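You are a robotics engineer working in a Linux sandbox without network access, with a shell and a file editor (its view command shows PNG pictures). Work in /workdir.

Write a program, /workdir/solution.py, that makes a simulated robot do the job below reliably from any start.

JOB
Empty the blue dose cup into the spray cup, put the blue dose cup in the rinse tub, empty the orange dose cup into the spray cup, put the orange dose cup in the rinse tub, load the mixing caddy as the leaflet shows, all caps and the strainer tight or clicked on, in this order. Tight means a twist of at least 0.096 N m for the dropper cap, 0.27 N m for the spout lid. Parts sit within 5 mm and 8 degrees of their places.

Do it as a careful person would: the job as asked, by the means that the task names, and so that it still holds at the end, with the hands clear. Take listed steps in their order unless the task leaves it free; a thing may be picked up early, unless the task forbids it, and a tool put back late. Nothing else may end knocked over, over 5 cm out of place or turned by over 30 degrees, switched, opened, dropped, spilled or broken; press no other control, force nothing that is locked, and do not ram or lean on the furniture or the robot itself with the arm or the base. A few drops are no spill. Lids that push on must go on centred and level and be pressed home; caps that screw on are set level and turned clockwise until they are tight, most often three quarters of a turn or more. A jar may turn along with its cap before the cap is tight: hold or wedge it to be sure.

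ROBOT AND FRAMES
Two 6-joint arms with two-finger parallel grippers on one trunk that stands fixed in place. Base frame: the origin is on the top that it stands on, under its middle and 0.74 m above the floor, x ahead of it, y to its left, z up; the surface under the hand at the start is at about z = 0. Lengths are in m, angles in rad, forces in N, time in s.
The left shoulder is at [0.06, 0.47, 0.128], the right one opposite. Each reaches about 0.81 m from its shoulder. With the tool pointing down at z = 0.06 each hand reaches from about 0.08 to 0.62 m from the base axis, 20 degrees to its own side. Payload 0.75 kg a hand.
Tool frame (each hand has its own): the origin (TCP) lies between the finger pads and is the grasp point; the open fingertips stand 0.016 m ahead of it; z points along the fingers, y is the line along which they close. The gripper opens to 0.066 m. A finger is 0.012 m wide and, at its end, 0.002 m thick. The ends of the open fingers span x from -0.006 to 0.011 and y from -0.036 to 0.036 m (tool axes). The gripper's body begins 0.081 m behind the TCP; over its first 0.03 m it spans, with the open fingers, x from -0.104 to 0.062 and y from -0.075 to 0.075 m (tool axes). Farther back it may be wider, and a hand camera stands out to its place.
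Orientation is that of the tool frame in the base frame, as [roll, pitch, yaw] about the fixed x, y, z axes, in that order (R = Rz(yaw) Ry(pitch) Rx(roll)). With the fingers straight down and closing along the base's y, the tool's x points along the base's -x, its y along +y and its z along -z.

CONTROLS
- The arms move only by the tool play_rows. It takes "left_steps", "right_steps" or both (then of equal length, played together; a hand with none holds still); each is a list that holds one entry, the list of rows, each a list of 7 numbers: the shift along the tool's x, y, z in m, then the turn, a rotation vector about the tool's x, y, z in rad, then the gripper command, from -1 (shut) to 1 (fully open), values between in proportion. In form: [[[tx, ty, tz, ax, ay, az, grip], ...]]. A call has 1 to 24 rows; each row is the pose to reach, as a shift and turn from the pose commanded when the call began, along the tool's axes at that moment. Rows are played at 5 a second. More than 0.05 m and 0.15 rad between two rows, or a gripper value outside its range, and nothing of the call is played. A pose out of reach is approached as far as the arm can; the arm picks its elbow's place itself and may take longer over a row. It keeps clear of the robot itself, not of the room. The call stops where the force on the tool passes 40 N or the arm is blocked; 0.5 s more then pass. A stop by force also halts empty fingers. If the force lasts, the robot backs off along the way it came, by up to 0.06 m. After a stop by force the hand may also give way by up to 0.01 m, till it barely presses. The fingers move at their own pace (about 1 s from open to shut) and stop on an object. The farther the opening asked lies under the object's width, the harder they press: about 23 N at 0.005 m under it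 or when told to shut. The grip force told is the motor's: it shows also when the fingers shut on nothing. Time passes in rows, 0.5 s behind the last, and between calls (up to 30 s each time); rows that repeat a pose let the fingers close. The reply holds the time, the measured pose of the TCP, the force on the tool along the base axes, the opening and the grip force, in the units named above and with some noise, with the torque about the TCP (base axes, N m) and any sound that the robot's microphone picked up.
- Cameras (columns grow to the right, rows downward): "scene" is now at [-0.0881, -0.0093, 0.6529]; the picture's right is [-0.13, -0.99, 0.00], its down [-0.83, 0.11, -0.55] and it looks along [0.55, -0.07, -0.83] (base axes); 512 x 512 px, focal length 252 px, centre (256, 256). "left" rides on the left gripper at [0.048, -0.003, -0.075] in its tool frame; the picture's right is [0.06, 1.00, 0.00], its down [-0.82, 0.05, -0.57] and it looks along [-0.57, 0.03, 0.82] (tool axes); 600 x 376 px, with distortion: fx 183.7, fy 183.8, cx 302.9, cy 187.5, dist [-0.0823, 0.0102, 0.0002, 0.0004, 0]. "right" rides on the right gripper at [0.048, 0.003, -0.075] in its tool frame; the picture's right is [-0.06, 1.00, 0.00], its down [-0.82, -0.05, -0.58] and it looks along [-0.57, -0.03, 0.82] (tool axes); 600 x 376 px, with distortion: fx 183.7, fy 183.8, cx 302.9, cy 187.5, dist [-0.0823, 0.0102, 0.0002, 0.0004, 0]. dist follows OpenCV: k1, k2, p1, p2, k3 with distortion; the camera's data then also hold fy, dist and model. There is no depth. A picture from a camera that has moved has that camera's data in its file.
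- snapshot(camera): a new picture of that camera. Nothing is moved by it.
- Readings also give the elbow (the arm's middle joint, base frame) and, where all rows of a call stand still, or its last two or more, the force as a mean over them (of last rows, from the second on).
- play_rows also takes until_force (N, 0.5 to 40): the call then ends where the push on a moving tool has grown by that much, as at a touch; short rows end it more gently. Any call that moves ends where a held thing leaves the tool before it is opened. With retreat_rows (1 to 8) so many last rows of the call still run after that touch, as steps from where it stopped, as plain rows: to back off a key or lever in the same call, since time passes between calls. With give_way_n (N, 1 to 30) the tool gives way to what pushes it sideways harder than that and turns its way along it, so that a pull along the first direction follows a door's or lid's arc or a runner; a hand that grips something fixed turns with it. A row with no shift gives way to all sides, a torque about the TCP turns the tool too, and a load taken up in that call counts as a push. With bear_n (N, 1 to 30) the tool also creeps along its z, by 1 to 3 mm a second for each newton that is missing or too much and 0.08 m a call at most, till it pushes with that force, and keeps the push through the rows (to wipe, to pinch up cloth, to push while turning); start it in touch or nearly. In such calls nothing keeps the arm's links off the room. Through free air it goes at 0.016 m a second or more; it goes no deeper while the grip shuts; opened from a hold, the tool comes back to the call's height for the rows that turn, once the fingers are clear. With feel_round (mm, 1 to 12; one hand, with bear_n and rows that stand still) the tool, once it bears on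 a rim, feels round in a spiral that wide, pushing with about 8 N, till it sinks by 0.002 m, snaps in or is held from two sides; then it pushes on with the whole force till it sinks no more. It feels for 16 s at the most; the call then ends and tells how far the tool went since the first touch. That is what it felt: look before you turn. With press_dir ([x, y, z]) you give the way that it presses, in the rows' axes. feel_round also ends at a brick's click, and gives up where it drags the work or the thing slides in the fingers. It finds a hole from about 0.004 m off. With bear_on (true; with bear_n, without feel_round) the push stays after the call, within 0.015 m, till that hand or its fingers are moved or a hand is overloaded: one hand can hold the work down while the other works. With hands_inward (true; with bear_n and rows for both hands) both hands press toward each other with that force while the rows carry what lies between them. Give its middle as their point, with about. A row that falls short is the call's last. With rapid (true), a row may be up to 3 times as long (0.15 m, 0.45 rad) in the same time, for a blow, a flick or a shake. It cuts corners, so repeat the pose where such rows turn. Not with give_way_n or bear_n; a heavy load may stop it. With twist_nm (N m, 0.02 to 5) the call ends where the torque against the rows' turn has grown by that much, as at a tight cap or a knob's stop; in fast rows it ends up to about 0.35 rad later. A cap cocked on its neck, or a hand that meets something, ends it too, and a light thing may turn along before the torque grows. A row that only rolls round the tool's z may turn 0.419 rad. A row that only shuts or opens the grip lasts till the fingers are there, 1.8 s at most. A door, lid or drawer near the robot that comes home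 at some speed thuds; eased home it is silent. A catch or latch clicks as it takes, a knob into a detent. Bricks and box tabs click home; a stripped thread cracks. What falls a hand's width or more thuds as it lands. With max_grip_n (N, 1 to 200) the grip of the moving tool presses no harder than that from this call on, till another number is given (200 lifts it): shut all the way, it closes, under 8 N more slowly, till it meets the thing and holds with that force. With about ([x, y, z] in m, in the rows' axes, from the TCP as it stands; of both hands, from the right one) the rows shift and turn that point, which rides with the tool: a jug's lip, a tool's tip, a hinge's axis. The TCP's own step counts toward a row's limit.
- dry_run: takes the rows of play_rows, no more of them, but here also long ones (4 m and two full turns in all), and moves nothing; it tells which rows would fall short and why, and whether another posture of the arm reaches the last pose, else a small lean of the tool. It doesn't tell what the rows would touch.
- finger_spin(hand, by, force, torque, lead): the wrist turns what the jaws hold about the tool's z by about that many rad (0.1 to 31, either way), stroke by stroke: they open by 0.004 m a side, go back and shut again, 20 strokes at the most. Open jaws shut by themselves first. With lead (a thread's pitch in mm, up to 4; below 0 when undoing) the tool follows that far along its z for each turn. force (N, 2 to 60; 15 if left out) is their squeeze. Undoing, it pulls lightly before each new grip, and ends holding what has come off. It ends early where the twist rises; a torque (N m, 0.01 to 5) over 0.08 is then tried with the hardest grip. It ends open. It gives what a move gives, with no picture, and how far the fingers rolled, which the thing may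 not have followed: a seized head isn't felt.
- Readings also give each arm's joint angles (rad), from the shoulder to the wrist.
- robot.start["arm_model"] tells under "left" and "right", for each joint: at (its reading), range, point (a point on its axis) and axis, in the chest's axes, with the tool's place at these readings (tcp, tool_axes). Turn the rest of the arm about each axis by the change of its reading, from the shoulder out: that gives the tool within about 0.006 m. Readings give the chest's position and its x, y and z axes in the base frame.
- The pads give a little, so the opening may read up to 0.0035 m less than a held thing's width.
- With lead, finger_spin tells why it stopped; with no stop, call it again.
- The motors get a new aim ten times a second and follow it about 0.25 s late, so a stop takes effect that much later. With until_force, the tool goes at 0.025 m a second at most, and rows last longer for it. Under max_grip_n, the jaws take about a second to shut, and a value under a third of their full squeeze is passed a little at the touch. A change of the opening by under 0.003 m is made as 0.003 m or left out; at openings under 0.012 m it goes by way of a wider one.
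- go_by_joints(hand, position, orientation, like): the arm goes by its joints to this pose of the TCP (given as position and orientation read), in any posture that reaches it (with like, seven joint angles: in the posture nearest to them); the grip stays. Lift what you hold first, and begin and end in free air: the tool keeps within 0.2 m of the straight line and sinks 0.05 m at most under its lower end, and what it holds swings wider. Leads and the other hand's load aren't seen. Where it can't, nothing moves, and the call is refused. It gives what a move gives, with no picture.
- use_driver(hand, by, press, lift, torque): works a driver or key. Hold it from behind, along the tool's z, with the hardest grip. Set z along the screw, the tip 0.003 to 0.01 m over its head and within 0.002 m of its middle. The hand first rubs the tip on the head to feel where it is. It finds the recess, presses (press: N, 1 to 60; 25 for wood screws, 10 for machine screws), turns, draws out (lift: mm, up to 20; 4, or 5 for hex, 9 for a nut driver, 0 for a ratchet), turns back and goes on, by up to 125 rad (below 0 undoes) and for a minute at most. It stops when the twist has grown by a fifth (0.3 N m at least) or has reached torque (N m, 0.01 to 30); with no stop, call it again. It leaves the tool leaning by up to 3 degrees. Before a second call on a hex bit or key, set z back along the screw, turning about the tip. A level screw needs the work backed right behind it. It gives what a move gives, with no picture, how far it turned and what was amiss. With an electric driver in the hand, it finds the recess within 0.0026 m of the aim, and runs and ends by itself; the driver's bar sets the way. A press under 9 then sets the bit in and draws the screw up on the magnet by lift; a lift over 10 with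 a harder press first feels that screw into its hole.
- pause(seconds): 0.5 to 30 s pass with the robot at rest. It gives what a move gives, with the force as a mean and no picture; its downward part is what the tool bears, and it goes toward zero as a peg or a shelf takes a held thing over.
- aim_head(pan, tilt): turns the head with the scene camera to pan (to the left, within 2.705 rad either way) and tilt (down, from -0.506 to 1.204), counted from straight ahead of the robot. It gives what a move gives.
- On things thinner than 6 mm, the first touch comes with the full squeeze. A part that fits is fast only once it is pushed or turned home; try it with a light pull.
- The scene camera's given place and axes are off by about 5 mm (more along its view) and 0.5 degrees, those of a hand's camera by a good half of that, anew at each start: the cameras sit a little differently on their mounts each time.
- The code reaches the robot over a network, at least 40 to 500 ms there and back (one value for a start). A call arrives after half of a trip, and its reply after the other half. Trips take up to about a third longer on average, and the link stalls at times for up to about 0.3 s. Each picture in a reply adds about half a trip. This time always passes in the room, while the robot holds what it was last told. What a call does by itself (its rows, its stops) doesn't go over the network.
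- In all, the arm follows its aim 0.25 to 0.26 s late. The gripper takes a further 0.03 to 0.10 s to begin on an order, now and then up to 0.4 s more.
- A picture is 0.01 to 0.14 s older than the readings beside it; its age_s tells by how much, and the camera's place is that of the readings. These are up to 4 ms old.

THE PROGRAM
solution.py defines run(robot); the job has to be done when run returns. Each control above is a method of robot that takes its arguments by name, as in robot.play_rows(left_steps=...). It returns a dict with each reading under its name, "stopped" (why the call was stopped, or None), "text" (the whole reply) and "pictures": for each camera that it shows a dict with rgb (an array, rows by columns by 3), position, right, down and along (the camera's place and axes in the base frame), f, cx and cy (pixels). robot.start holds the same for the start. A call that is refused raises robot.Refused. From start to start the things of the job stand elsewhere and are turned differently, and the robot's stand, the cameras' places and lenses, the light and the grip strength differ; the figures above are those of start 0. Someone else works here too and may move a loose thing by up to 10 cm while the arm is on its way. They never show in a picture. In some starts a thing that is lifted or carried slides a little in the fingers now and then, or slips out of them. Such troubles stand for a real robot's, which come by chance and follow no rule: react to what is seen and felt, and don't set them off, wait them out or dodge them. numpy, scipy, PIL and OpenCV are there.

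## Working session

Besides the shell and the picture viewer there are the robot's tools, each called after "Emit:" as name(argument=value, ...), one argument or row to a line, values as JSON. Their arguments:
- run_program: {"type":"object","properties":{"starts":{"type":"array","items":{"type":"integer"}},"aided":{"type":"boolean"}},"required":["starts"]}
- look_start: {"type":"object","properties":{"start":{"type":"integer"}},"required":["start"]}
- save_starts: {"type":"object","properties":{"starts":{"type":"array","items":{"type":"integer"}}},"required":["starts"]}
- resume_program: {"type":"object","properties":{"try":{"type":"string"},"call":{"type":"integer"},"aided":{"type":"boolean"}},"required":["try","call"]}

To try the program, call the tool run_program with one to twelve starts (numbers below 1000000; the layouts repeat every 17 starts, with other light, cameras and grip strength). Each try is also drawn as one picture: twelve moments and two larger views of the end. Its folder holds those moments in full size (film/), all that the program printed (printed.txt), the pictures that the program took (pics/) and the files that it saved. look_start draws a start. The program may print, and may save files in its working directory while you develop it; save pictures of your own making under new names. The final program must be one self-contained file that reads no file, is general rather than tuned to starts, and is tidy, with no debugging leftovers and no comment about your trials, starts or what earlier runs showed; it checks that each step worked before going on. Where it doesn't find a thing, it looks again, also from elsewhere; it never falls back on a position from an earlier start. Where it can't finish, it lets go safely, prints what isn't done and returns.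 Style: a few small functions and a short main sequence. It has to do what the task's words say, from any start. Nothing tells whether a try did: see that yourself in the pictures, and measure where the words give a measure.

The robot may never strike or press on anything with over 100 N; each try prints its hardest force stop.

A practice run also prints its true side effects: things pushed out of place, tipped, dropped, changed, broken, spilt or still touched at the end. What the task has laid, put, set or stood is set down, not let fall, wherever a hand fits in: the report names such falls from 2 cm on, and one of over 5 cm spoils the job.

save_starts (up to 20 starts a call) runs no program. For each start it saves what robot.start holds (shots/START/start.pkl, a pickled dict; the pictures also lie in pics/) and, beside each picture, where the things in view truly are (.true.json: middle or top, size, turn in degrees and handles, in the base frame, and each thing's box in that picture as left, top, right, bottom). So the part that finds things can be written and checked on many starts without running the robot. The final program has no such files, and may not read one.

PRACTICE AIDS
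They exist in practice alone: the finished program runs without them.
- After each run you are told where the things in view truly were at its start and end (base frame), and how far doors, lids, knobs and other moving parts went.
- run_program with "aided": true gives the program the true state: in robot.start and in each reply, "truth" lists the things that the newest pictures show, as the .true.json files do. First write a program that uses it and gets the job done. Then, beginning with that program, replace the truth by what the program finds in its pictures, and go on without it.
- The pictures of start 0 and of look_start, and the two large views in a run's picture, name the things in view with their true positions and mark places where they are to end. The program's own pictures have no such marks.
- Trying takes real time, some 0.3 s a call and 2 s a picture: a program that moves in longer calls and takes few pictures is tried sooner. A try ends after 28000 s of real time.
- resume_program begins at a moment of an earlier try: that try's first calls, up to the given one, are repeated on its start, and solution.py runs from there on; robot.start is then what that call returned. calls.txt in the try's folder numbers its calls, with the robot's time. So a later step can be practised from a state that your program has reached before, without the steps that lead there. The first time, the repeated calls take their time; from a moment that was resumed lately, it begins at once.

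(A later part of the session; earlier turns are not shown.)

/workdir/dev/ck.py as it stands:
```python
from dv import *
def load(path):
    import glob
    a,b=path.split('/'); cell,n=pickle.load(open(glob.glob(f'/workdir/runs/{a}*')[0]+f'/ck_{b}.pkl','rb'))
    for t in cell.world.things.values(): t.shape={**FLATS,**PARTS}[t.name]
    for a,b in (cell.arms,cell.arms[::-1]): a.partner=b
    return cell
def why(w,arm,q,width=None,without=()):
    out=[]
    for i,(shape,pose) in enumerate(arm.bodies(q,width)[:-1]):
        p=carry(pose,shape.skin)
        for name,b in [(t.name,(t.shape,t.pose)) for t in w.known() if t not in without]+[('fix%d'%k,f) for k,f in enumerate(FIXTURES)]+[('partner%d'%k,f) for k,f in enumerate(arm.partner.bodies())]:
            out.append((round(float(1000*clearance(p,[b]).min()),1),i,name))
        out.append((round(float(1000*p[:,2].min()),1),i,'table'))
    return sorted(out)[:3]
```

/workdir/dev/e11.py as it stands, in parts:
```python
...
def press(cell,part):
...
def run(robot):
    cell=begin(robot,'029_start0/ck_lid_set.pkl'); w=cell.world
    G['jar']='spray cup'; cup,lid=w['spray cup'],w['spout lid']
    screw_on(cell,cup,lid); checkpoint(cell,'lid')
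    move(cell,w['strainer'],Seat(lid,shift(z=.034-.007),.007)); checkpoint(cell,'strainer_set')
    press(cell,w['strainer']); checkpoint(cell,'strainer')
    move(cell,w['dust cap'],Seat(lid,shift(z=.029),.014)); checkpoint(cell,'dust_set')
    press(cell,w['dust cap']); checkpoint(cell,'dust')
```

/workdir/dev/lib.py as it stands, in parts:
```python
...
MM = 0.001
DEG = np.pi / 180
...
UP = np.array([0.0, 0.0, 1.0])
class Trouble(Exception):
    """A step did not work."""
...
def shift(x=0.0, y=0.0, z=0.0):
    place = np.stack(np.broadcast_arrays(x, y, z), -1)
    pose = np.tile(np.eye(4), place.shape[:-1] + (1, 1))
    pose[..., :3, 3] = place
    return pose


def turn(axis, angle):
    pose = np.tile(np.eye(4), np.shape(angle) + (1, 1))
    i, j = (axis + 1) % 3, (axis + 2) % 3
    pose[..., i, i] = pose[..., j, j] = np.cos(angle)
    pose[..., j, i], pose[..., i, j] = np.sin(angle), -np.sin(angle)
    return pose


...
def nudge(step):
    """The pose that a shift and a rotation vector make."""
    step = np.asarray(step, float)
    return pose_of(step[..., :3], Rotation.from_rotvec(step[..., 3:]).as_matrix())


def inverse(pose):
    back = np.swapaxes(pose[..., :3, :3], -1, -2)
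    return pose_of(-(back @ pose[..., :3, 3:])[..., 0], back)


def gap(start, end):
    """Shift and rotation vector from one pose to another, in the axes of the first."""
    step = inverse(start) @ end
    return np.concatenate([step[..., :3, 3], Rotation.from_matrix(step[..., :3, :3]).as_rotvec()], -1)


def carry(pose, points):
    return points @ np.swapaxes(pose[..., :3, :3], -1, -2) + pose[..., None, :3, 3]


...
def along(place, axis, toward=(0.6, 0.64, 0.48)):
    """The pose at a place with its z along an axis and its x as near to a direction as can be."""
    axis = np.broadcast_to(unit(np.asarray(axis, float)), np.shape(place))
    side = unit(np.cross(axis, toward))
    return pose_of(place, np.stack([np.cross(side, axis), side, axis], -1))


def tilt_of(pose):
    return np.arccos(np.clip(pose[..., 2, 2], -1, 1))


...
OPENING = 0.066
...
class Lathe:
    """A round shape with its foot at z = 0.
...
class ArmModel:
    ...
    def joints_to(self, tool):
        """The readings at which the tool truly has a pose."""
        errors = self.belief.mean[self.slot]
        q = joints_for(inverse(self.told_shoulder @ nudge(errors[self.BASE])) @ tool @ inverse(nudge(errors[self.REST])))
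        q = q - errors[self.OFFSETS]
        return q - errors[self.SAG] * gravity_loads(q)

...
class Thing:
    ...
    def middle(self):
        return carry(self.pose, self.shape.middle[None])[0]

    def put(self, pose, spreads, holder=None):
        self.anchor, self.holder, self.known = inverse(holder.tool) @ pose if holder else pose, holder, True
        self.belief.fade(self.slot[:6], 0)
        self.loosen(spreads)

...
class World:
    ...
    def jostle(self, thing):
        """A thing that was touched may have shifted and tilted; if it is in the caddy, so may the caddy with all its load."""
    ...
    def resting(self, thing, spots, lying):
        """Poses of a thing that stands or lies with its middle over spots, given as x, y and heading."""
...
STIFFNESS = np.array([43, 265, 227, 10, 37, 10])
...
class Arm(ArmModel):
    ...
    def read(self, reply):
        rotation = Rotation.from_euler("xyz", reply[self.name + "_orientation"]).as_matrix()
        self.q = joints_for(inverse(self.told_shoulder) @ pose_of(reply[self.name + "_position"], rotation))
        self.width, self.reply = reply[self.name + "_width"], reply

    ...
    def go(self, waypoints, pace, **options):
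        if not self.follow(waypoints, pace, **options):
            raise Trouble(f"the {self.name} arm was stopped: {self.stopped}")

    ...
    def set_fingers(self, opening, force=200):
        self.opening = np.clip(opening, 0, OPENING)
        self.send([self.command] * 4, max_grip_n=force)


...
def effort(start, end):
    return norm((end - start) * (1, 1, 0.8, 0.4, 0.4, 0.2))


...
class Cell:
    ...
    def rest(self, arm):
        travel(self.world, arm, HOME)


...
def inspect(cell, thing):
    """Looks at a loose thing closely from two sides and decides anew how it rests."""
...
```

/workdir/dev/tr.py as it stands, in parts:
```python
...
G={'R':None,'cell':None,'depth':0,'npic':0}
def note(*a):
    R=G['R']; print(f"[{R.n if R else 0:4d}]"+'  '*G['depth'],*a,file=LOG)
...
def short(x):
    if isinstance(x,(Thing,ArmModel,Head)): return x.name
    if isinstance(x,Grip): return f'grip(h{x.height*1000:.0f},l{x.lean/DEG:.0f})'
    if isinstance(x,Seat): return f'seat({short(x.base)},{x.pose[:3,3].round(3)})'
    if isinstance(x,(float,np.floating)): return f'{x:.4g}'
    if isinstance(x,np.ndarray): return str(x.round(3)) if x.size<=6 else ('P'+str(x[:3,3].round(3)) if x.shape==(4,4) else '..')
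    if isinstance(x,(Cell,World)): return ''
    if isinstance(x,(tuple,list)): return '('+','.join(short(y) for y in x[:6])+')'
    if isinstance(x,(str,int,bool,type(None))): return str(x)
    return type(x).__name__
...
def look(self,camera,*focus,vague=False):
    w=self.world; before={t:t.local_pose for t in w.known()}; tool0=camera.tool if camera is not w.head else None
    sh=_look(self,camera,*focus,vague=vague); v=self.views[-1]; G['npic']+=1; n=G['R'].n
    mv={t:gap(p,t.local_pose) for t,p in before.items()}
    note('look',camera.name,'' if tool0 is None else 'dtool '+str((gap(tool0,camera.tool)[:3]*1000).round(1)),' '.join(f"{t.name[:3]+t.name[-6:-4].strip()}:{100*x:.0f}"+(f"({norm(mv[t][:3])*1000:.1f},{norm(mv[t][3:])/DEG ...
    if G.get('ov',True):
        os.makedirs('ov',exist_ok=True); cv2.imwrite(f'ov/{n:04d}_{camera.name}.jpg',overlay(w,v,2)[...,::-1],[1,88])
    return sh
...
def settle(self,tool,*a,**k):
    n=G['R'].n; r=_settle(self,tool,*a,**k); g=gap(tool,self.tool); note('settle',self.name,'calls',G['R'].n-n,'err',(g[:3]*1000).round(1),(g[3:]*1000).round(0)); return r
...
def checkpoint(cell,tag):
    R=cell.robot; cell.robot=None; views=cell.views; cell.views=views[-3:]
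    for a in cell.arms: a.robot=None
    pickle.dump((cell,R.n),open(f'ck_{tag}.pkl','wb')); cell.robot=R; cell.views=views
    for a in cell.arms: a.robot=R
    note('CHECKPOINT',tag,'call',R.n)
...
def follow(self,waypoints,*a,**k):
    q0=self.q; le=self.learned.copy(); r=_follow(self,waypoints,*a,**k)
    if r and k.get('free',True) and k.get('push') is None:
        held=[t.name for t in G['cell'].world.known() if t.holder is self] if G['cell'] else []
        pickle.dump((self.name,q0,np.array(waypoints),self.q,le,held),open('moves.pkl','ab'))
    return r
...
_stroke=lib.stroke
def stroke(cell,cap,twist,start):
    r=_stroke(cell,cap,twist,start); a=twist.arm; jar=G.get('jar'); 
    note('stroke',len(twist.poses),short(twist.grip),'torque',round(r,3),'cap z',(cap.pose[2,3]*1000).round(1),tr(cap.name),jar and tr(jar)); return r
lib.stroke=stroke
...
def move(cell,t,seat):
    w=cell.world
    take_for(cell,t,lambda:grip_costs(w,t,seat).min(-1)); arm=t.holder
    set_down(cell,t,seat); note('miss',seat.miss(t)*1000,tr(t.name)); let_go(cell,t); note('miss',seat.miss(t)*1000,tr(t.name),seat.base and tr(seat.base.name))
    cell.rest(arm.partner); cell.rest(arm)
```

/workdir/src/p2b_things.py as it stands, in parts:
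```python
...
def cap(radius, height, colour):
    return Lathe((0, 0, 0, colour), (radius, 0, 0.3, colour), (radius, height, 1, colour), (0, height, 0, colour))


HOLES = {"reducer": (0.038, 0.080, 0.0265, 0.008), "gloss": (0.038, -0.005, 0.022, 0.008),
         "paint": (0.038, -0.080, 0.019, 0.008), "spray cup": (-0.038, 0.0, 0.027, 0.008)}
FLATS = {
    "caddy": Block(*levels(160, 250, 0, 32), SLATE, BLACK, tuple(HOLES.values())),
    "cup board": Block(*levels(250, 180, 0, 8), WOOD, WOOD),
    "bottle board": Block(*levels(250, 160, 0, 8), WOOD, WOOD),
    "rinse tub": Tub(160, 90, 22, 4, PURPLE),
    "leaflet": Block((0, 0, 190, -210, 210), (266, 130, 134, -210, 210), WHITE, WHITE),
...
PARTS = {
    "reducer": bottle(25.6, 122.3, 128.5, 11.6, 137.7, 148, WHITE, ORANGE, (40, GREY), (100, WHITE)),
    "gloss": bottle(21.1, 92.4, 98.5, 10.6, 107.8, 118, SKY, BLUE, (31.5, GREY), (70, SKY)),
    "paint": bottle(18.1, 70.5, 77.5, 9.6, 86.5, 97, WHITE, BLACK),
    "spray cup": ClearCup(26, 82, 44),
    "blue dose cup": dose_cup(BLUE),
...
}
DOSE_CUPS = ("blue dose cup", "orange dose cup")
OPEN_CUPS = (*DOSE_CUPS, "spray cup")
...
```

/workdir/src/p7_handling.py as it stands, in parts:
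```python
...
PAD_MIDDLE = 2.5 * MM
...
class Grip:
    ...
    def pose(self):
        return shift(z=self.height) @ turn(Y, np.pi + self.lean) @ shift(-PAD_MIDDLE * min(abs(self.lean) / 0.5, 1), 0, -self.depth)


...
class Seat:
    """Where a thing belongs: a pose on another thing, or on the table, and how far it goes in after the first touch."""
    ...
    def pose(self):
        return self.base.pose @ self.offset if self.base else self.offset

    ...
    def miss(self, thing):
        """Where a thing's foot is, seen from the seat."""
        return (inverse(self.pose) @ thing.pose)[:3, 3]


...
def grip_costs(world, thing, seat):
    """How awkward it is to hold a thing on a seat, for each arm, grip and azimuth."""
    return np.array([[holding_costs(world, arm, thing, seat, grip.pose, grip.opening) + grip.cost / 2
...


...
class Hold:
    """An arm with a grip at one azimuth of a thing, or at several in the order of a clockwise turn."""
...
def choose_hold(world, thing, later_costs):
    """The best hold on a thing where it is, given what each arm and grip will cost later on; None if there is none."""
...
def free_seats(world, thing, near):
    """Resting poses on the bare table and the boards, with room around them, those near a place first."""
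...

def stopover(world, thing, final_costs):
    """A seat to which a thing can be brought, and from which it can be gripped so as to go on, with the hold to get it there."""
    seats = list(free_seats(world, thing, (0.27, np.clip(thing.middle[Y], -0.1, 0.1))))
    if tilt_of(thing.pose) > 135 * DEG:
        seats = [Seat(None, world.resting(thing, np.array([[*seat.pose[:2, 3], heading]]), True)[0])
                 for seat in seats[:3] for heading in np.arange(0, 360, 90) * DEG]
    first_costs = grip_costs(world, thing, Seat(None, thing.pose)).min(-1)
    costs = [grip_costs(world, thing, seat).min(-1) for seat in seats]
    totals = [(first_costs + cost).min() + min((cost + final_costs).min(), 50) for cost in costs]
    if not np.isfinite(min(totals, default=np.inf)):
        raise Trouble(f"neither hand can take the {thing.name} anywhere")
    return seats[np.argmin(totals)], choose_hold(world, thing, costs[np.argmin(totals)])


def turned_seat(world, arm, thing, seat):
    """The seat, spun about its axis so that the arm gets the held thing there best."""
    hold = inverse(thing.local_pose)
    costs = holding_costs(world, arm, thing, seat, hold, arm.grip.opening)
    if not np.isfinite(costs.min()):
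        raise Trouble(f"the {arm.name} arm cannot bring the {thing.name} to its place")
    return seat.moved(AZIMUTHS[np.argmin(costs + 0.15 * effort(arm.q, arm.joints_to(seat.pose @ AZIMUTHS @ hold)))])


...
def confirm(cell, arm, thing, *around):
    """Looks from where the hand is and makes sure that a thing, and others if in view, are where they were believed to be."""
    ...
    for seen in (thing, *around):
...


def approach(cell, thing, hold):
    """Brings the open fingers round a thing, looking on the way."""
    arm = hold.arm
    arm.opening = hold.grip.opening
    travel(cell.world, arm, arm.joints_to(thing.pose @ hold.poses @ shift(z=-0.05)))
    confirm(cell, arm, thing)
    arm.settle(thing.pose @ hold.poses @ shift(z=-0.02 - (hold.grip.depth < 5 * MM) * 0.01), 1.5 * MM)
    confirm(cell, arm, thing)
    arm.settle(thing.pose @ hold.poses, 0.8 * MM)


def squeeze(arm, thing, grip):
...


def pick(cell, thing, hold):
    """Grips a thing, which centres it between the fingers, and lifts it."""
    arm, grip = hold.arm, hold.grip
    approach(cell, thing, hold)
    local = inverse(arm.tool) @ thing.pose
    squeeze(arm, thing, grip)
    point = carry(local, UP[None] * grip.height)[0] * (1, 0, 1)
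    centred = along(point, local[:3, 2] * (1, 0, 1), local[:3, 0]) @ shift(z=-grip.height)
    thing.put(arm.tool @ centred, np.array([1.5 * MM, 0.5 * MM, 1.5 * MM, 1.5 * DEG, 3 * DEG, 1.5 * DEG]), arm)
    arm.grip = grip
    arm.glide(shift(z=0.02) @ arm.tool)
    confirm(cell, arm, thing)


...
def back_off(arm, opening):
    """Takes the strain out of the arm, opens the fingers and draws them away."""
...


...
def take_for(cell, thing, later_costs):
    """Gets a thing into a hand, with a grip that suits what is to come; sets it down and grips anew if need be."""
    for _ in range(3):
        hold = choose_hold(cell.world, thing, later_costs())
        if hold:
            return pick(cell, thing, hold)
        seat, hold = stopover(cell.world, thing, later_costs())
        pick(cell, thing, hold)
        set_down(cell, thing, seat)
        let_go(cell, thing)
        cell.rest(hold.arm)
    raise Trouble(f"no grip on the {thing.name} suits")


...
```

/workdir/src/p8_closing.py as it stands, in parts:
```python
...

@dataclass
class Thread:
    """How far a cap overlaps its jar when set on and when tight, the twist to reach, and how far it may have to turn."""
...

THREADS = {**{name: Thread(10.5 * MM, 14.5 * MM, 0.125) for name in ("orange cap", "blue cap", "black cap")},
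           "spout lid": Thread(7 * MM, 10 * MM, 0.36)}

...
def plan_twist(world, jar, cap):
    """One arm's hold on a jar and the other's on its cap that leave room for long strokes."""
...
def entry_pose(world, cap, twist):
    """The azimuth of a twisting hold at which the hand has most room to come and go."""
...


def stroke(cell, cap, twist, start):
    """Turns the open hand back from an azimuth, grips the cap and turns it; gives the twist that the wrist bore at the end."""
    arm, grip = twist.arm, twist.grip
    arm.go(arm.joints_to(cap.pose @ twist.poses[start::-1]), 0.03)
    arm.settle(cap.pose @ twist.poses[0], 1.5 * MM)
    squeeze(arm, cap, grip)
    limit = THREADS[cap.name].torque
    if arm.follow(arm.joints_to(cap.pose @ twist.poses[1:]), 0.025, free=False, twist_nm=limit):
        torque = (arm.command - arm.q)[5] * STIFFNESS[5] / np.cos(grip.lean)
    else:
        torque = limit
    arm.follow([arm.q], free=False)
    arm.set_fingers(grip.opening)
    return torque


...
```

```bash
cd /workdir/dev; export OMP_NUM_THREADS=1; python3 - <<'EOF'
import re
p='../src/p7_handling.py'; s=open(p).read()
a=s.index('@dataclass\nclass Grip:'); b=s.index('@dataclass\nclass Seat:')
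s=s[:a]+'''@dataclass(eq=False)
class Grip:
    """The tool's pose on a round thing, the width between the fingers there, and how wide they open and how hard they press."""
    pose: np.ndarray
    width: float
    opening: float
    force: float
    cost: float


def grips(name, height, depth, leans, force=200, cost=0.0, slack=14):
    """Grips across a thing at a height in mm, which lies at a depth ahead of the TCP; the first lean on its axis is the best."""
    shape = SHAPES[name]
    width = 2 * np.interp(height * MM, shape.z, shape.r)
    return [Grip(shift(z=height * MM) @ turn(Y, np.pi + lean * DEG) @ shift(-PAD_MIDDLE * min(abs(lean) / 30, 1), 0, -depth * MM),
                 width, min(width + slack * MM, OPENING), force, cost + abs(lean - leans[0]) / 40) for lean in leans]


def end_grips(name, depth):
    """Grips on both ends of a thing that lies."""
    length = SHAPES[name].height
    return [Grip(shift(z=length / 2) @ turn(X, side * np.pi / 2) @ shift(-PAD_MIDDLE, 0, -depth * MM), length, length + 0.012, 200, 2)
            for side in (1, -1)]


def cap_grips(name, height):
    return (grips(name, height - 8, 8, (0, 12, -12)) + grips(name, height - 6.5, 10, (30, -30, 45, -45, 60, -60), cost=1)
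            + grips(name, height / 2, 10, (135, -135), cost=1) + end_grips(name, 8))


def bottle_grips(name, waist):
    return (grips(name, SHAPES[name].height / MM - 8, 8, (0, 15, -15, 30, -30))
            + grips(name, waist, 2, (50, -50, 65, -65, 40, -40), cost=1.5))


GRIPS = {
    **{state + name: bottle_grips(state + name, waist) for name, waist in zip(BOTTLES, (92, 72, 58)) for state in ("", "capped ")},
    **{name: cap_grips(name, 19) for name in DROPPER_CAPS},
    **{name: grips(name, 29, 6, (40, 30, -40, -30, -55, 15, 0), force=7) for name in DOSE_CUPS},
    "spray cup": grips("spray cup", 68, 4, (0, 15, -15, 30, -30, 45, -45), force=14),
    "spout lid": grips("spout lid", 28, 11, (0, 12, -12, 25, -25)),
    "strainer": grips("strainer", 18.5, 12, (45, -45, 55, -55, 35, -35, 0, 135, -135), slack=11) + end_grips("strainer", 12),
    "dust cap": cap_grips("dust cap", 28),
}


'''+s[b:]
a=s.index('def stopover('); b=s.index('def turned_seat(')
s=s[:a]+'''def stopover_seats(world, thing):
    """Free seats near the middle; a thing that does not stand may also be laid down, with any heading."""
    seats = list(free_seats(world, thing, (0.27, np.clip(thing.middle[Y], -0.1, 0.1))))
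    lying = [Seat(None, world.resting(thing, np.array([[*seat.pose[:2, 3], heading]]), True)[0])
             for seat in seats[:3] for heading in np.arange(0, 360, 90) * DEG]
    return seats * (thing.name != "strainer") + lying * bool(tilt_of(thing.pose) > 45 * DEG or thing.name == "strainer")


def stopover(world, thing, first_costs, final_costs):
    """A seat to which a thing can be brought and from which it can be gripped so as to go on, with each grip's cost there."""
    seats = stopover_seats(world, thing)
    costs = [grip_costs(world, thing, seat).min(-1) for seat in seats]
    totals = [(first_costs + cost).min() + min((cost + final_costs).min(), 50) + tilt_of(seat.pose) for seat, cost in zip(seats, costs)]
    if not np.isfinite(min(totals, default=np.inf)):
        raise Trouble(f"neither hand can take the {thing.name} anywhere")
    return seats[np.argmin(totals)], costs[np.argmin(totals)]


'''+s[b:]
s=s.replace('''    arm.settle(thing.pose @ hold.poses @ shift(z=-0.02 - (hold.grip.depth < 5 * MM) * 0.01), 1.5 * MM)''','''    arm.settle(thing.pose @ hold.poses @ shift(z=-0.024), 1.5 * MM)''')
s=s.replace('''    local = inverse(arm.tool) @ thing.pose
    squeeze(arm, thing, grip)
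    point = carry(local, UP[None] * grip.height)[0] * (1, 0, 1)
    centred = along(point, local[:3, 2] * (1, 0, 1), local[:3, 0]) @ shift(z=-grip.height)
    thing.put(arm.tool @ centred, np.array([1.5 * MM, 0.5 * MM, 1.5 * MM, 1.5 * DEG, 3 * DEG, 1.5 * DEG]), arm)
''','''    error = gap(arm.tool, thing.pose @ hold.poses) * (1, 0, 1, 0, 1, 0)
    squeeze(arm, thing, grip)
    thing.put(arm.tool @ nudge(error) @ inverse(hold.poses), np.array([1.5 * MM, 0.5 * MM, 1.5 * MM, 1.5 * DEG, 3 * DEG, 1.5 * DEG]), arm)
''')
s=s.replace('''        seat, hold = stopover(cell.world, thing, later_costs())
        pick(cell, thing, hold)
''','''        seat, costs = stopover(cell.world, thing, grip_costs(cell.world, thing, Seat(None, thing.pose)).min(-1), later_costs())
        hold = choose_hold(cell.world, thing, costs)
        pick(cell, thing, hold)
''')
open(p,'w').write(s)

p='../src/p2b_things.py'; s=open(p).read()
s=s.replace('''HOLES = {''','''def capped(jar, lid, overlap):
    foot = jar.height - overlap
    rings = [ring for ring in zip(jar.r, jar.z, jar.colours) if ring[1] < foot] + [(jar.r[-2], foot, lid.colours[0])]
    rings += list(zip(lid.r, foot + lid.z, lid.colours))[1:]
    return Lathe(*((r / MM, z / MM, 0, colour) for r, z, colour in rings))


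HOLES = {''',1)
s=s.replace('''DOSE_CUPS = (''','''BOTTLES, DROPPER_CAPS = ("reducer", "gloss", "paint"), ("orange cap", "blue cap", "black cap")
SHAPES = {**FLATS, **PARTS, **{"capped " + jar: capped(PARTS[jar], PARTS[lid], 14.5 * MM) for jar, lid in zip(BOTTLES, DROPPER_CAPS)}}
DOSE_CUPS = (''',1)
open(p,'w').write(s)

p='../src/p8_closing.py'; s=open(p).read()
s=s.replace('("orange cap", "blue cap", "black cap")','DROPPER_CAPS').replace("14.5 * MM, 0.125)","14.5 * MM, 0.25)").replace("Thread(7 * MM, 10 * MM, 0.36)","Thread(6.5 * MM, 10.5 * MM, 0.34)")
a=s.index('def stroke(')
s=s[:a]+'''def swing(cap, twist, goal):
    """Turns the open hand round the cap to one of its azimuths."""
    q = twist.arm.joints_to(cap.pose @ twist.poses)
    now = effort(twist.arm.q, q).argmin()
    twist.arm.go(q[np.linspace(now, goal, abs(goal - now) + 1).round().astype(int)], 0.03)


def stroke(cap, twist, count):
    """Grips the cap and turns it through a number of azimuths, at most until its torque is reached; true if it resisted."""
    arm, limit = twist.arm, THREADS[cap.name].torque
    swing(cap, twist, 0)
    arm.settle(cap.pose @ twist.poses[0], 1.5 * MM)
    squeeze(arm, cap, twist.grip)
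    ended = not arm.follow(arm.joints_to(cap.pose @ twist.poses[1:count + 1]), 0.025, free=False, twist_nm=limit)
    if ended and "torque" not in arm.stopped:
        raise Trouble(f"the {arm.name} arm was stopped: {arm.stopped}")
    torque = (arm.command - arm.q)[5] * STIFFNESS[5] / -twist.grip.pose[2, 2]
    arm.follow([arm.q], free=False)
    arm.set_fingers(twist.grip.opening)
    return ended or torque > limit / 2


def screw_on(cell, jar, cap):
    """Holds a jar with one hand and turns the cap on it with the other, until it resists in two strokes running."""
    world, thread = cell.world, THREADS[cap.name]
    _, hold, twist = plan_twist(world, jar, cap)
    if not hold:
        raise Trouble(f"there is no room for both hands at the {jar.name}")
    approach(cell, jar, hold)
    squeeze(hold.arm, jar, hold.grip)
    entry = entry_pose(world, cap, twist)
    world.jostle(jar)
    world.jostle(cap)
    approach(cell, cap, Hold(twist.arm, twist.grip, twist.poses[entry]))
    resisted = turned = 0
    while resisted < 2 and turned < thread.longest_turn:
        count = min(len(twist.poses) - 1, 3 if resisted else 99)
        resisted, turned = (resisted + 1) * stroke(cap, twist, count), turned + count * 10 * DEG
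        world.jostle(jar)
        world.jostle(cap)
        confirm(cell, twist.arm, cap)
    swing(cap, twist, entry)
    for hand in twist, hold:
        back_off(hand.arm, hand.grip.opening)
        cell.look(hand.arm, jar, cap)
        cell.rest(hand.arm)
    if resisted < 2 or jar.shape.height - Seat(jar, np.eye(4)).miss(cap)[Z] < thread.tight - 2 * MM:
        raise Trouble(f"the {cap.name} does not get tight")
'''
open(p,'w').write(s)
for p in('tr.py','ck.py'):
    s=open(p).read().replace("t.shape={**FLATS,**PARTS}[t.name]","t.shape=SHAPES[t.name]")
    s=s.replace("return f'grip(h{x.height*1000:.0f},l{x.lean/DEG:.0f})'","return f'grip(w{x.width*1000:.0f},l{np.arctan2(-x.pose[0,2],-x.pose[2,2])/DEG:.0f})'\n    if isinstance(x,Hold): return f'hold({x.arm.name},{short(x.grip)},{len(x.poses) if x.poses.ndim>2 else 1})'")
    s=s.replace("""def stroke(cell,cap,twist,start):
    r=_stroke(cell,cap,twist,start); a=twist.arm; jar=G.get('jar'); 
    note('stroke',len(twist.poses),short(twist.grip),'torque',round(r,3),""","""def stroke(cap,twist,count):
    r=_stroke(cap,twist,count); a=twist.arm; jar=G.get('jar') or dict(zip(DROPPER_CAPS,BOTTLES)).get(cap.name,'spray cup')
    note('stroke',count,short(twist.grip),'resisted',r,""")
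    open(p,'w').write(s)
s=open('e11.py').read()
s=s.replace("'029_start0/ck_lid_set.pkl'","'031_start0/ck_lid.pkl'").replace("    screw_on(cell,cup,lid); checkpoint(cell,'lid')\n","    inspect(cell,w['strainer'])\n").replace("    move(cell,w['dust cap']","    inspect(cell,w['dust cap']); move(cell,w['dust cap']")
open('e11.py','w').write(s)
EOF
python3 build.py; cat > d4.py <<'EOF'
from ck import *
cell=load('031/lid'); w=cell.world; s=w['strainer']; print(s.pose.round(4), tilt_of(s.pose)/DEG)
a=grip_costs(w,s,Seat(None,s.pose)).min(-1); print(a.round(1))
b=grip_costs(w,s,Seat(w['spout lid'],shift(z=.027),.007)).min(-1); print(b.round(1))
t=time.time(); seat,c=stopover(w,s,a,b); print(seat.pose.round(3),c.round(1),time.time()-t)
sh=SHAPES['capped paint']; print(np.c_[sh.r*1000,sh.z*1000,sh.colours,sh.marked].round(1))
EOF
python3 d4.py; sed -i 's/from [a-z][0-9]* import run/from e11 import run/' ../solution.py
```

```text
[[ 0.0041 -0.9979  0.0651  0.2351]
 [ 0.149   0.065   0.9867 -0.0475]
 [-0.9888  0.0056  0.149   0.006 ]
 [ 0.      0.      0.      1.    ]] 81.4311264738721
[[inf inf inf inf inf inf inf inf inf 2.1 2.3]
 [inf inf inf inf inf inf inf inf inf 1.7 1.9]]
[[0.5 1.4 0.7 1.8 0.6 1.2 inf inf inf inf inf]
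 [0.3 1.6 0.5 1.9 0.4 1.2 0.7 inf inf inf inf]]
[[-0.    -0.    -1.     0.221]
 [ 0.    -1.     0.     0.02 ]
 [-1.     0.     0.     0.008]
 [ 0.     0.     0.     1.   ]] [[inf inf 1.  inf inf inf inf inf inf 1.9 1.2]
 [inf inf 0.9 inf inf inf inf inf inf 1.2 1.9]] 2.9829578399658203
[[  0.    0.    6.    0. ]
 [ 15.6   0.    6.    0. ]
 [ 17.6   0.5   6.    1. ]
 [ 18.1   2.5   6.    0. ]
 [ 18.1  67.5   6.    0. ]
 [ 17.6  70.3   6.    0. ]
 [ 15.8  72.4   6.    0. ]
 [  9.6  77.5   3.    1. ]
 [  9.3  82.5   3.    1. ]
 [ 12.4  82.5   3.    0. ]
 [ 12.6  82.6   3.    1. ]
 [ 12.6  82.8   3.    0. ]
 [ 12.6 100.5   3.    0. ]
 [ 12.5 101.3   3.    1. ]
 [ 11.7 101.5   3.    0. ]
 [  0.  101.5  14.    0. ]]
```

Emit:
resume_program(
  try="031_start0",
  call=202,
  aided=true,
)

```text
start 0: the program ran to its end; ended at 752 s after 164 calls; force stops 0; side effects: none; picture: runs/033_start0/film.png
truly, at the start (base frame, m): blue dose cup middle [0.354, 0.075, 0.03], turned -21.0 degrees; spray cup middle [0.48, 0.043, 0.045], turned 119.0 degrees; rinse tub inside top [0.322, 0.349, 0.004], turned -71.0 degrees; orange dose cup middle [0.566, 0.284, 0.022], turned -128.0 degrees; mixing caddy middle [0.336, -0.1, 0.016], turned -90.0 degrees; reducer dropper middle [0.458, -0.338, 0.082], turned 135.0 degrees; gloss dropper middle [0.333, -0.378, 0.067], turned -90.0 degrees; paint dropper middle [0.266, -0.489, 0.049], turned -98.0 degrees; dropper cap middle [0.509, -0.433, 0.01], turned 20.0 degrees; dropper cap middle [0.245, -0.295, 0.018], turned 90.0 degrees; dropper cap middle [0.475, -0.137, 0.01], turned -108.0 degrees; spout lid middle [0.194, 0.203, 0.022], turned -176.0 degrees; paint strainer middle [0.234, -0.04, 0.007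], turned -22.0 degrees; dust cap middle [0.565, 0.18, 0.014], turned -24.0 degrees; cup board middle [0.336, 0.15, 0.004], turned -90.0 degrees; polishing cloth middle [0.338, -0.624, 0.017], its own corners [[0.346, -0.633, 0.001], [0.391, -0.539, 0.001], [0.364, -0.552, 0.034], [0.264, -0.756, 0.001]], 26% lying open
truly, at the end (base frame, m): blue dose cup middle [0.354, 0.075, 0.03], turned -21.0 degrees; spray cup middle [0.297, -0.104, 0.049], turned 104.0 degrees; rinse tub inside top [0.322, 0.349, 0.004], turned -71.0 degrees; orange dose cup middle [0.566, 0.284, 0.022], turned -128.0 degrees; mixing caddy middle [0.336, -0.102, 0.016], turned -90.0 degrees; reducer dropper middle [0.458, -0.338, 0.082], turned 135.0 degrees; gloss dropper middle [0.333, -0.378, 0.067], turned -90.0 degrees; paint dropper middle [0.266, -0.489, 0.049], turned -98.0 degrees; dropper cap middle [0.509, -0.433, 0.01], turned 20.0 degrees; dropper cap middle [0.245, -0.295, 0.018], turned 90.0 degrees; dropper cap middle [0.475, -0.137, 0.01], turned -108.0 degrees; spout lid middle [0.297, -0.104, 0.097], turned -74.0 degrees; dust cap middle [0.296, -0.104, 0.115], turned -45.0 degrees; polishing cloth middle [0.338, -0.624, 0.017], its own corners [[0.346, -0.633, 0.001], [0.391, -0.539, 0.001], [0.364, -0.552, 0.034], [0.264, -0.756, 0.001]], 26% lying open; rinse tub middle [0.322, 0.349, 0.011], turned -71.0 degrees; bottle board middle [0.336, -0.34, 0.004], turned -90.0 degrees
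real 223 cpu 29 calls 366
```

```bash
cd /workdir/runs/033_start0; cut -c1-230 out.txt | grep -v -E "settle"
```

```text
[ 202] inspect  strainer
[ 205]   look right dtool [-0.6 -0.7 -0. ] spout:26
[ 207]   look right dtool [-0.3 -0.1  0.4] spray:59(1.9,0.7) spout:29
[ 207] take_for  strainer function
[ 207]   stopover  strainer .. ..
[ 207]   pick  strainer hold(right,grip(w22,l-180),1)
[ 207]     approach  strainer hold(right,grip(w22,l-180),1)
[ 209]       look right dtool [-1.1  0.1  0.3] strra:100 spout:82(7.1,0.2)
[ 212]       look right dtool [-0.3 -0.  -0. ] strra:98 spout:69(1.6,0.1)
[ 214]     fingers right (0,200) -> 0.0218 23.5 moved [-0.4  0.5 -0.1]
[ 216]     look right dtool [-0.5 -0.   0.2] strra:100(0.7,2.6)
[ 216]   set_down  strainer seat(None,[0.221 0.02  0.008])
[ 219]     look right dtool [ 0.4 -0.4 -0.4] strra:99
[ 219]     lower strainer seat(None,[0.221 0.02  0.008])
[ 221]      -> True
[ 221]   let_go  strainer
[ 223]     fingers right (0.0343) -> 0.0338 0.1 moved [ 0.5 -0.1  0.7]
[ 225]     look right dtool [-0.   0.1  0.3] strra:97(2.4,7.8)
[ 227]   pick  strainer hold(right,grip(w17,l45),1)
[ 227]     approach  strainer hold(right,grip(w17,l45),1)
[ 230]       look right dtool [ 0.3 -0.   0.8] strra:92(1.3,0.6)
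[ 235]       look right dtool [-0.2 -0.2  0.1] strra:94
[ 238]     fingers right (0,200) -> 0.0151 23.0 moved [ 0.1  0.2 -0.2]
[ 240]     look right dtool [-0.1 -0.3  0.4] strra:77(0.4,1.6)
[ 240] set_down  strainer seat(spout lid,[ 0.293 -0.099  0.109])
[ 244]   look right dtool [ 0.1 -0.2 -0.3] strra:95 rinse:100(3.0,0.6) spout:45(2.2,0.1)
[ 249]   look left dtool [0.1 0.8 0. ] orage:43 strra:95 spout:93(5.4,0.3)
[ 249]   lower strainer seat(spout lid,[ 0.301 -0.099  0.108])
[ 251]    -> False
[ 253]   look right dtool [-0.4  0.3  0.4] spout:90(1.4,0.1) strra:99
[ 257]   look left dtool [-0.3 -0.2  0.8] spout:92(1.2,0.2) strra:89 orage:41 black:10
[ 257]   lower strainer seat(spout lid,[ 0.3   -0.1    0.107])
[ 262]    -> True
[ 262] miss [-0.2994  0.5274 -2.8517] ([0.297, -0.104, 0.114], 174.0, 0, [0.103, 0.126])
[ 262] let_go  strainer
[ 264]   fingers right (0.028) -> 0.0281 0.1 moved [ 0.2 -0.2 -0.3]
[ 266]   look right dtool [-0.2  0.3  0.1] strra:94
[ 266] miss [ 0.3044  0.3572 -3.0253] ([0.298, -0.103, 0.113], 177.0, 0, [0.101, 0.124]) ([0.298, -0.103, 0.097], -74.0, 0, [0.08, 0.114])
[ 269] CHECKPOINT strainer_set call 269
[ 269] press right 0
[ 271] look right dtool [-0.5  0.2 -0.3] 
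[ 276] look right dtool [ 0.1 -0.5  0.3] 
[ 278] touch [-0.6 -0.1 -1.2] [0.1, 0.0, -0.6] ([0.298, -0.103, 0.113], 177.0, 0, [0.101, 0.124]) ([0.298, -0.103, 0.097], -74.0, 0, [0.08, 0.114])
[ 280] F4 [-1.8 -0.5 -1. ] [-2.9, -4.3, 0.0] ([0.297, -0.104, 0.113], 178.0, 0, [0.101, 0.124]) ([0.297, -0.104, 0.097], -74.0, 1, [0.079, 0.114])
[ 282] F8 [-1.6 -0.2 -1.2] [2.6, 2.8, 6.0] ([0.297, -0.104, 0.113], 178.0, 0, [0.101, 0.124]) ([0.298, -0.104, 0.097], -74.0, 0, [0.079, 0.114])
[ 284] F12 [-1.3  0.  -1.3] [1.2, 0.5, 9.1] ([0.297, -0.104, 0.112], 178.0, 0, [0.101, 0.124]) ([0.298, -0.103, 0.097], -74.0, 0, [0.079, 0.114])
[ 285] TEXT heard: snap
[ 286] F16 [-0.9 -0.1 -2.2] [5.2, 8.3, 17.5] ([0.298, -0.103, 0.111], 178.0, 0, [0.1, 0.123]) ([0.298, -0.103, 0.096], -74.0, 0, [0.079, 0.114])
[ 288] F20 [-1.1 -0.3 -2.2] [-0.6, -4.0, 12.9] ([0.298, -0.104, 0.111], 178.0, 0, [0.1, 0.123]) ([0.298, -0.104, 0.097], -74.0, 0, [0.079, 0.114])
[ 290] F24 [-1.  -0.2 -2.3] [1.3, 0.7, 20.3] ([0.298, -0.103, 0.111], 178.0, 0, [0.1, 0.123]) ([0.298, -0.103, 0.096], -74.0, 0, [0.079, 0.113])
[ 292] F28 [-1.3 -0.3 -2.3] [8.4, 9.4, 30.1] ([0.297, -0.103, 0.111], 178.0, 0, [0.1, 0.123]) ([0.297, -0.103, 0.096], -74.0, 0, [0.079, 0.114])
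[ 294] F32 [-1.3 -0.3 -2.3] [3.7, 3.0, 31.1] ([0.297, -0.103, 0.111], 178.0, 0, [0.1, 0.123]) ([0.297, -0.103, 0.096], -74.0, 0, [0.079, 0.114])
[ 296] look right dtool [-0.1 -0.6  0.2] 
[ 296] rel [-0.414   0.6415 22.6163]
[ 297] CHECKPOINT strainer call 297
[ 297] inspect  dust cap
[ 299]   look left dtool [ 1.   1.  -0.9] leaea:94(1.4,0.0)
[ 301]   look left dtool [ 0.   0.3 -0.1] 
[ 301] take_for  dust cap function
[ 301]   pick  dust cap hold(left,grip(w27,l30),1)
[ 301]     approach  dust cap hold(left,grip(w27,l30),1)
[ 303]       look left dtool [0.2 0.5 0.1] dusst:91
[ 305]       look left dtool [-0.4  0.9  0.2] dusst:93
[ 312]     fingers left (0,200) -> 0.0264 22.8 moved [ 0.2 -1.3 -0.1]
[ 314]     look left dtool [0.1 1.  0.1] dusst:89
[ 314] set_down  dust cap seat(spout lid,[ 0.3   -0.101  0.109])
[ 317]   look left dtool [-0.2  2.3 -0.1] spout:100 dusst:96
[ 325]   look right dtool [-0.2 -0.2 -0.1] dusst:92(0.9,1.8) strra:84(1.2,0.1)
[ 325]   lower dust cap seat(spout lid,[ 0.3   -0.101  0.109])
[ 329]    -> True
[ 329] miss [ 0.2052  0.2872 -2.88  ] ([0.297, -0.103, 0.12], -44.0, 1, [0.106, 0.134])
[ 329] let_go  dust cap
[ 331]   fingers left (0.0414) -> 0.0415 0.1 moved [ 0.5  0.1 -0.2]
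[ 333]   look left dtool [-0.   1.4  0.5] dusst:91(4.2,0.2)
[ 333] miss [ 0.1075 -0.2982 -6.9626] ([0.298, -0.103, 0.115], -45.0, 0, [0.101, 0.129]) ([0.297, -0.103, 0.097], -74.0, 0, [0.08, 0.114])
[ 336] CHECKPOINT dust_set call 336
[ 336] press right 0
[ 338] look right dtool [ 0.1 -0.6  0. ] 
[ 345] look right dtool [-0.1 -0.5  0.3] 
[ 347] touch [ 0.2  1.  -1.1] [0.6, 0.6, -1.3] ([0.297, -0.104, 0.115], -45.0, 0, [0.101, 0.129]) ([0.297, -0.103, 0.097], -74.0, 0, [0.08, 0.114])
[ 348] TEXT heard: snap
[ 349] F4 [-0.4 -0.3 -1. ] [5.2, 6.8, 4.6] ([0.297, -0.104, 0.115], -45.0, 0, [0.101, 0.129]) ([0.297, -0.104, 0.097], -74.0, 0, [0.079, 0.114])
[ 351] F8 [-0.3 -0.1 -1.2] [7.0, 10.5, 10.9] ([0.297, -0.104, 0.115], -45.0, 0, [0.101, 0.129]) ([0.297, -0.104, 0.097], -74.0, 0, [0.079, 0.114])
[ 353] F12 [-0.6 -0.7 -1.1] [5.6, 9.6, 12.1] ([0.297, -0.105, 0.115], -45.0, 1, [0.101, 0.129]) ([0.297, -0.104, 0.097], -74.0, 0, [0.079, 0.114])
[ 355] F16 [-0.1 -0.3 -1.2] [5.4, 8.4, 16.4] ([0.297, -0.104, 0.115], -45.0, 0, [0.101, 0.129]) ([0.297, -0.104, 0.096], -74.0, 0, [0.079, 0.114])
[ 357] F20 [-0.5 -0.7 -1.2] [3.1, 3.6, 17.2] ([0.297, -0.104, 0.115], -45.0, 0, [0.101, 0.129]) ([0.297, -0.104, 0.096], -74.0, 0, [0.079, 0.114])
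[ 359] F24 [-0.4 -0.3 -1.3] [3.9, 4.7, 24.9] ([0.297, -0.104, 0.115], -45.0, 0, [0.101, 0.129]) ([0.297, -0.104, 0.096], -74.0, 0, [0.079, 0.113])
[ 361] F28 [-0.6 -0.7 -1.2] [7.4, 12.1, 30.2] ([0.297, -0.104, 0.115], -45.0, 0, [0.101, 0.129]) ([0.297, -0.104, 0.096], -74.0, 0, [0.079, 0.114])
[ 363] F32 [-0.6 -0.7 -1.2] [7.7, 12.4, 36.2] ([0.296, -0.104, 0.115], -45.0, 0, [0.101, 0.129]) ([0.297, -0.104, 0.096], -74.0, 0, [0.079, 0.114])
[ 365] look right dtool [-0.2 -0.4  0.1] dusst:97(1.4,0.2)
[ 365] rel [-0.7203  1.0882 21.2411]
[ 366] CHECKPOINT dust call 366
```

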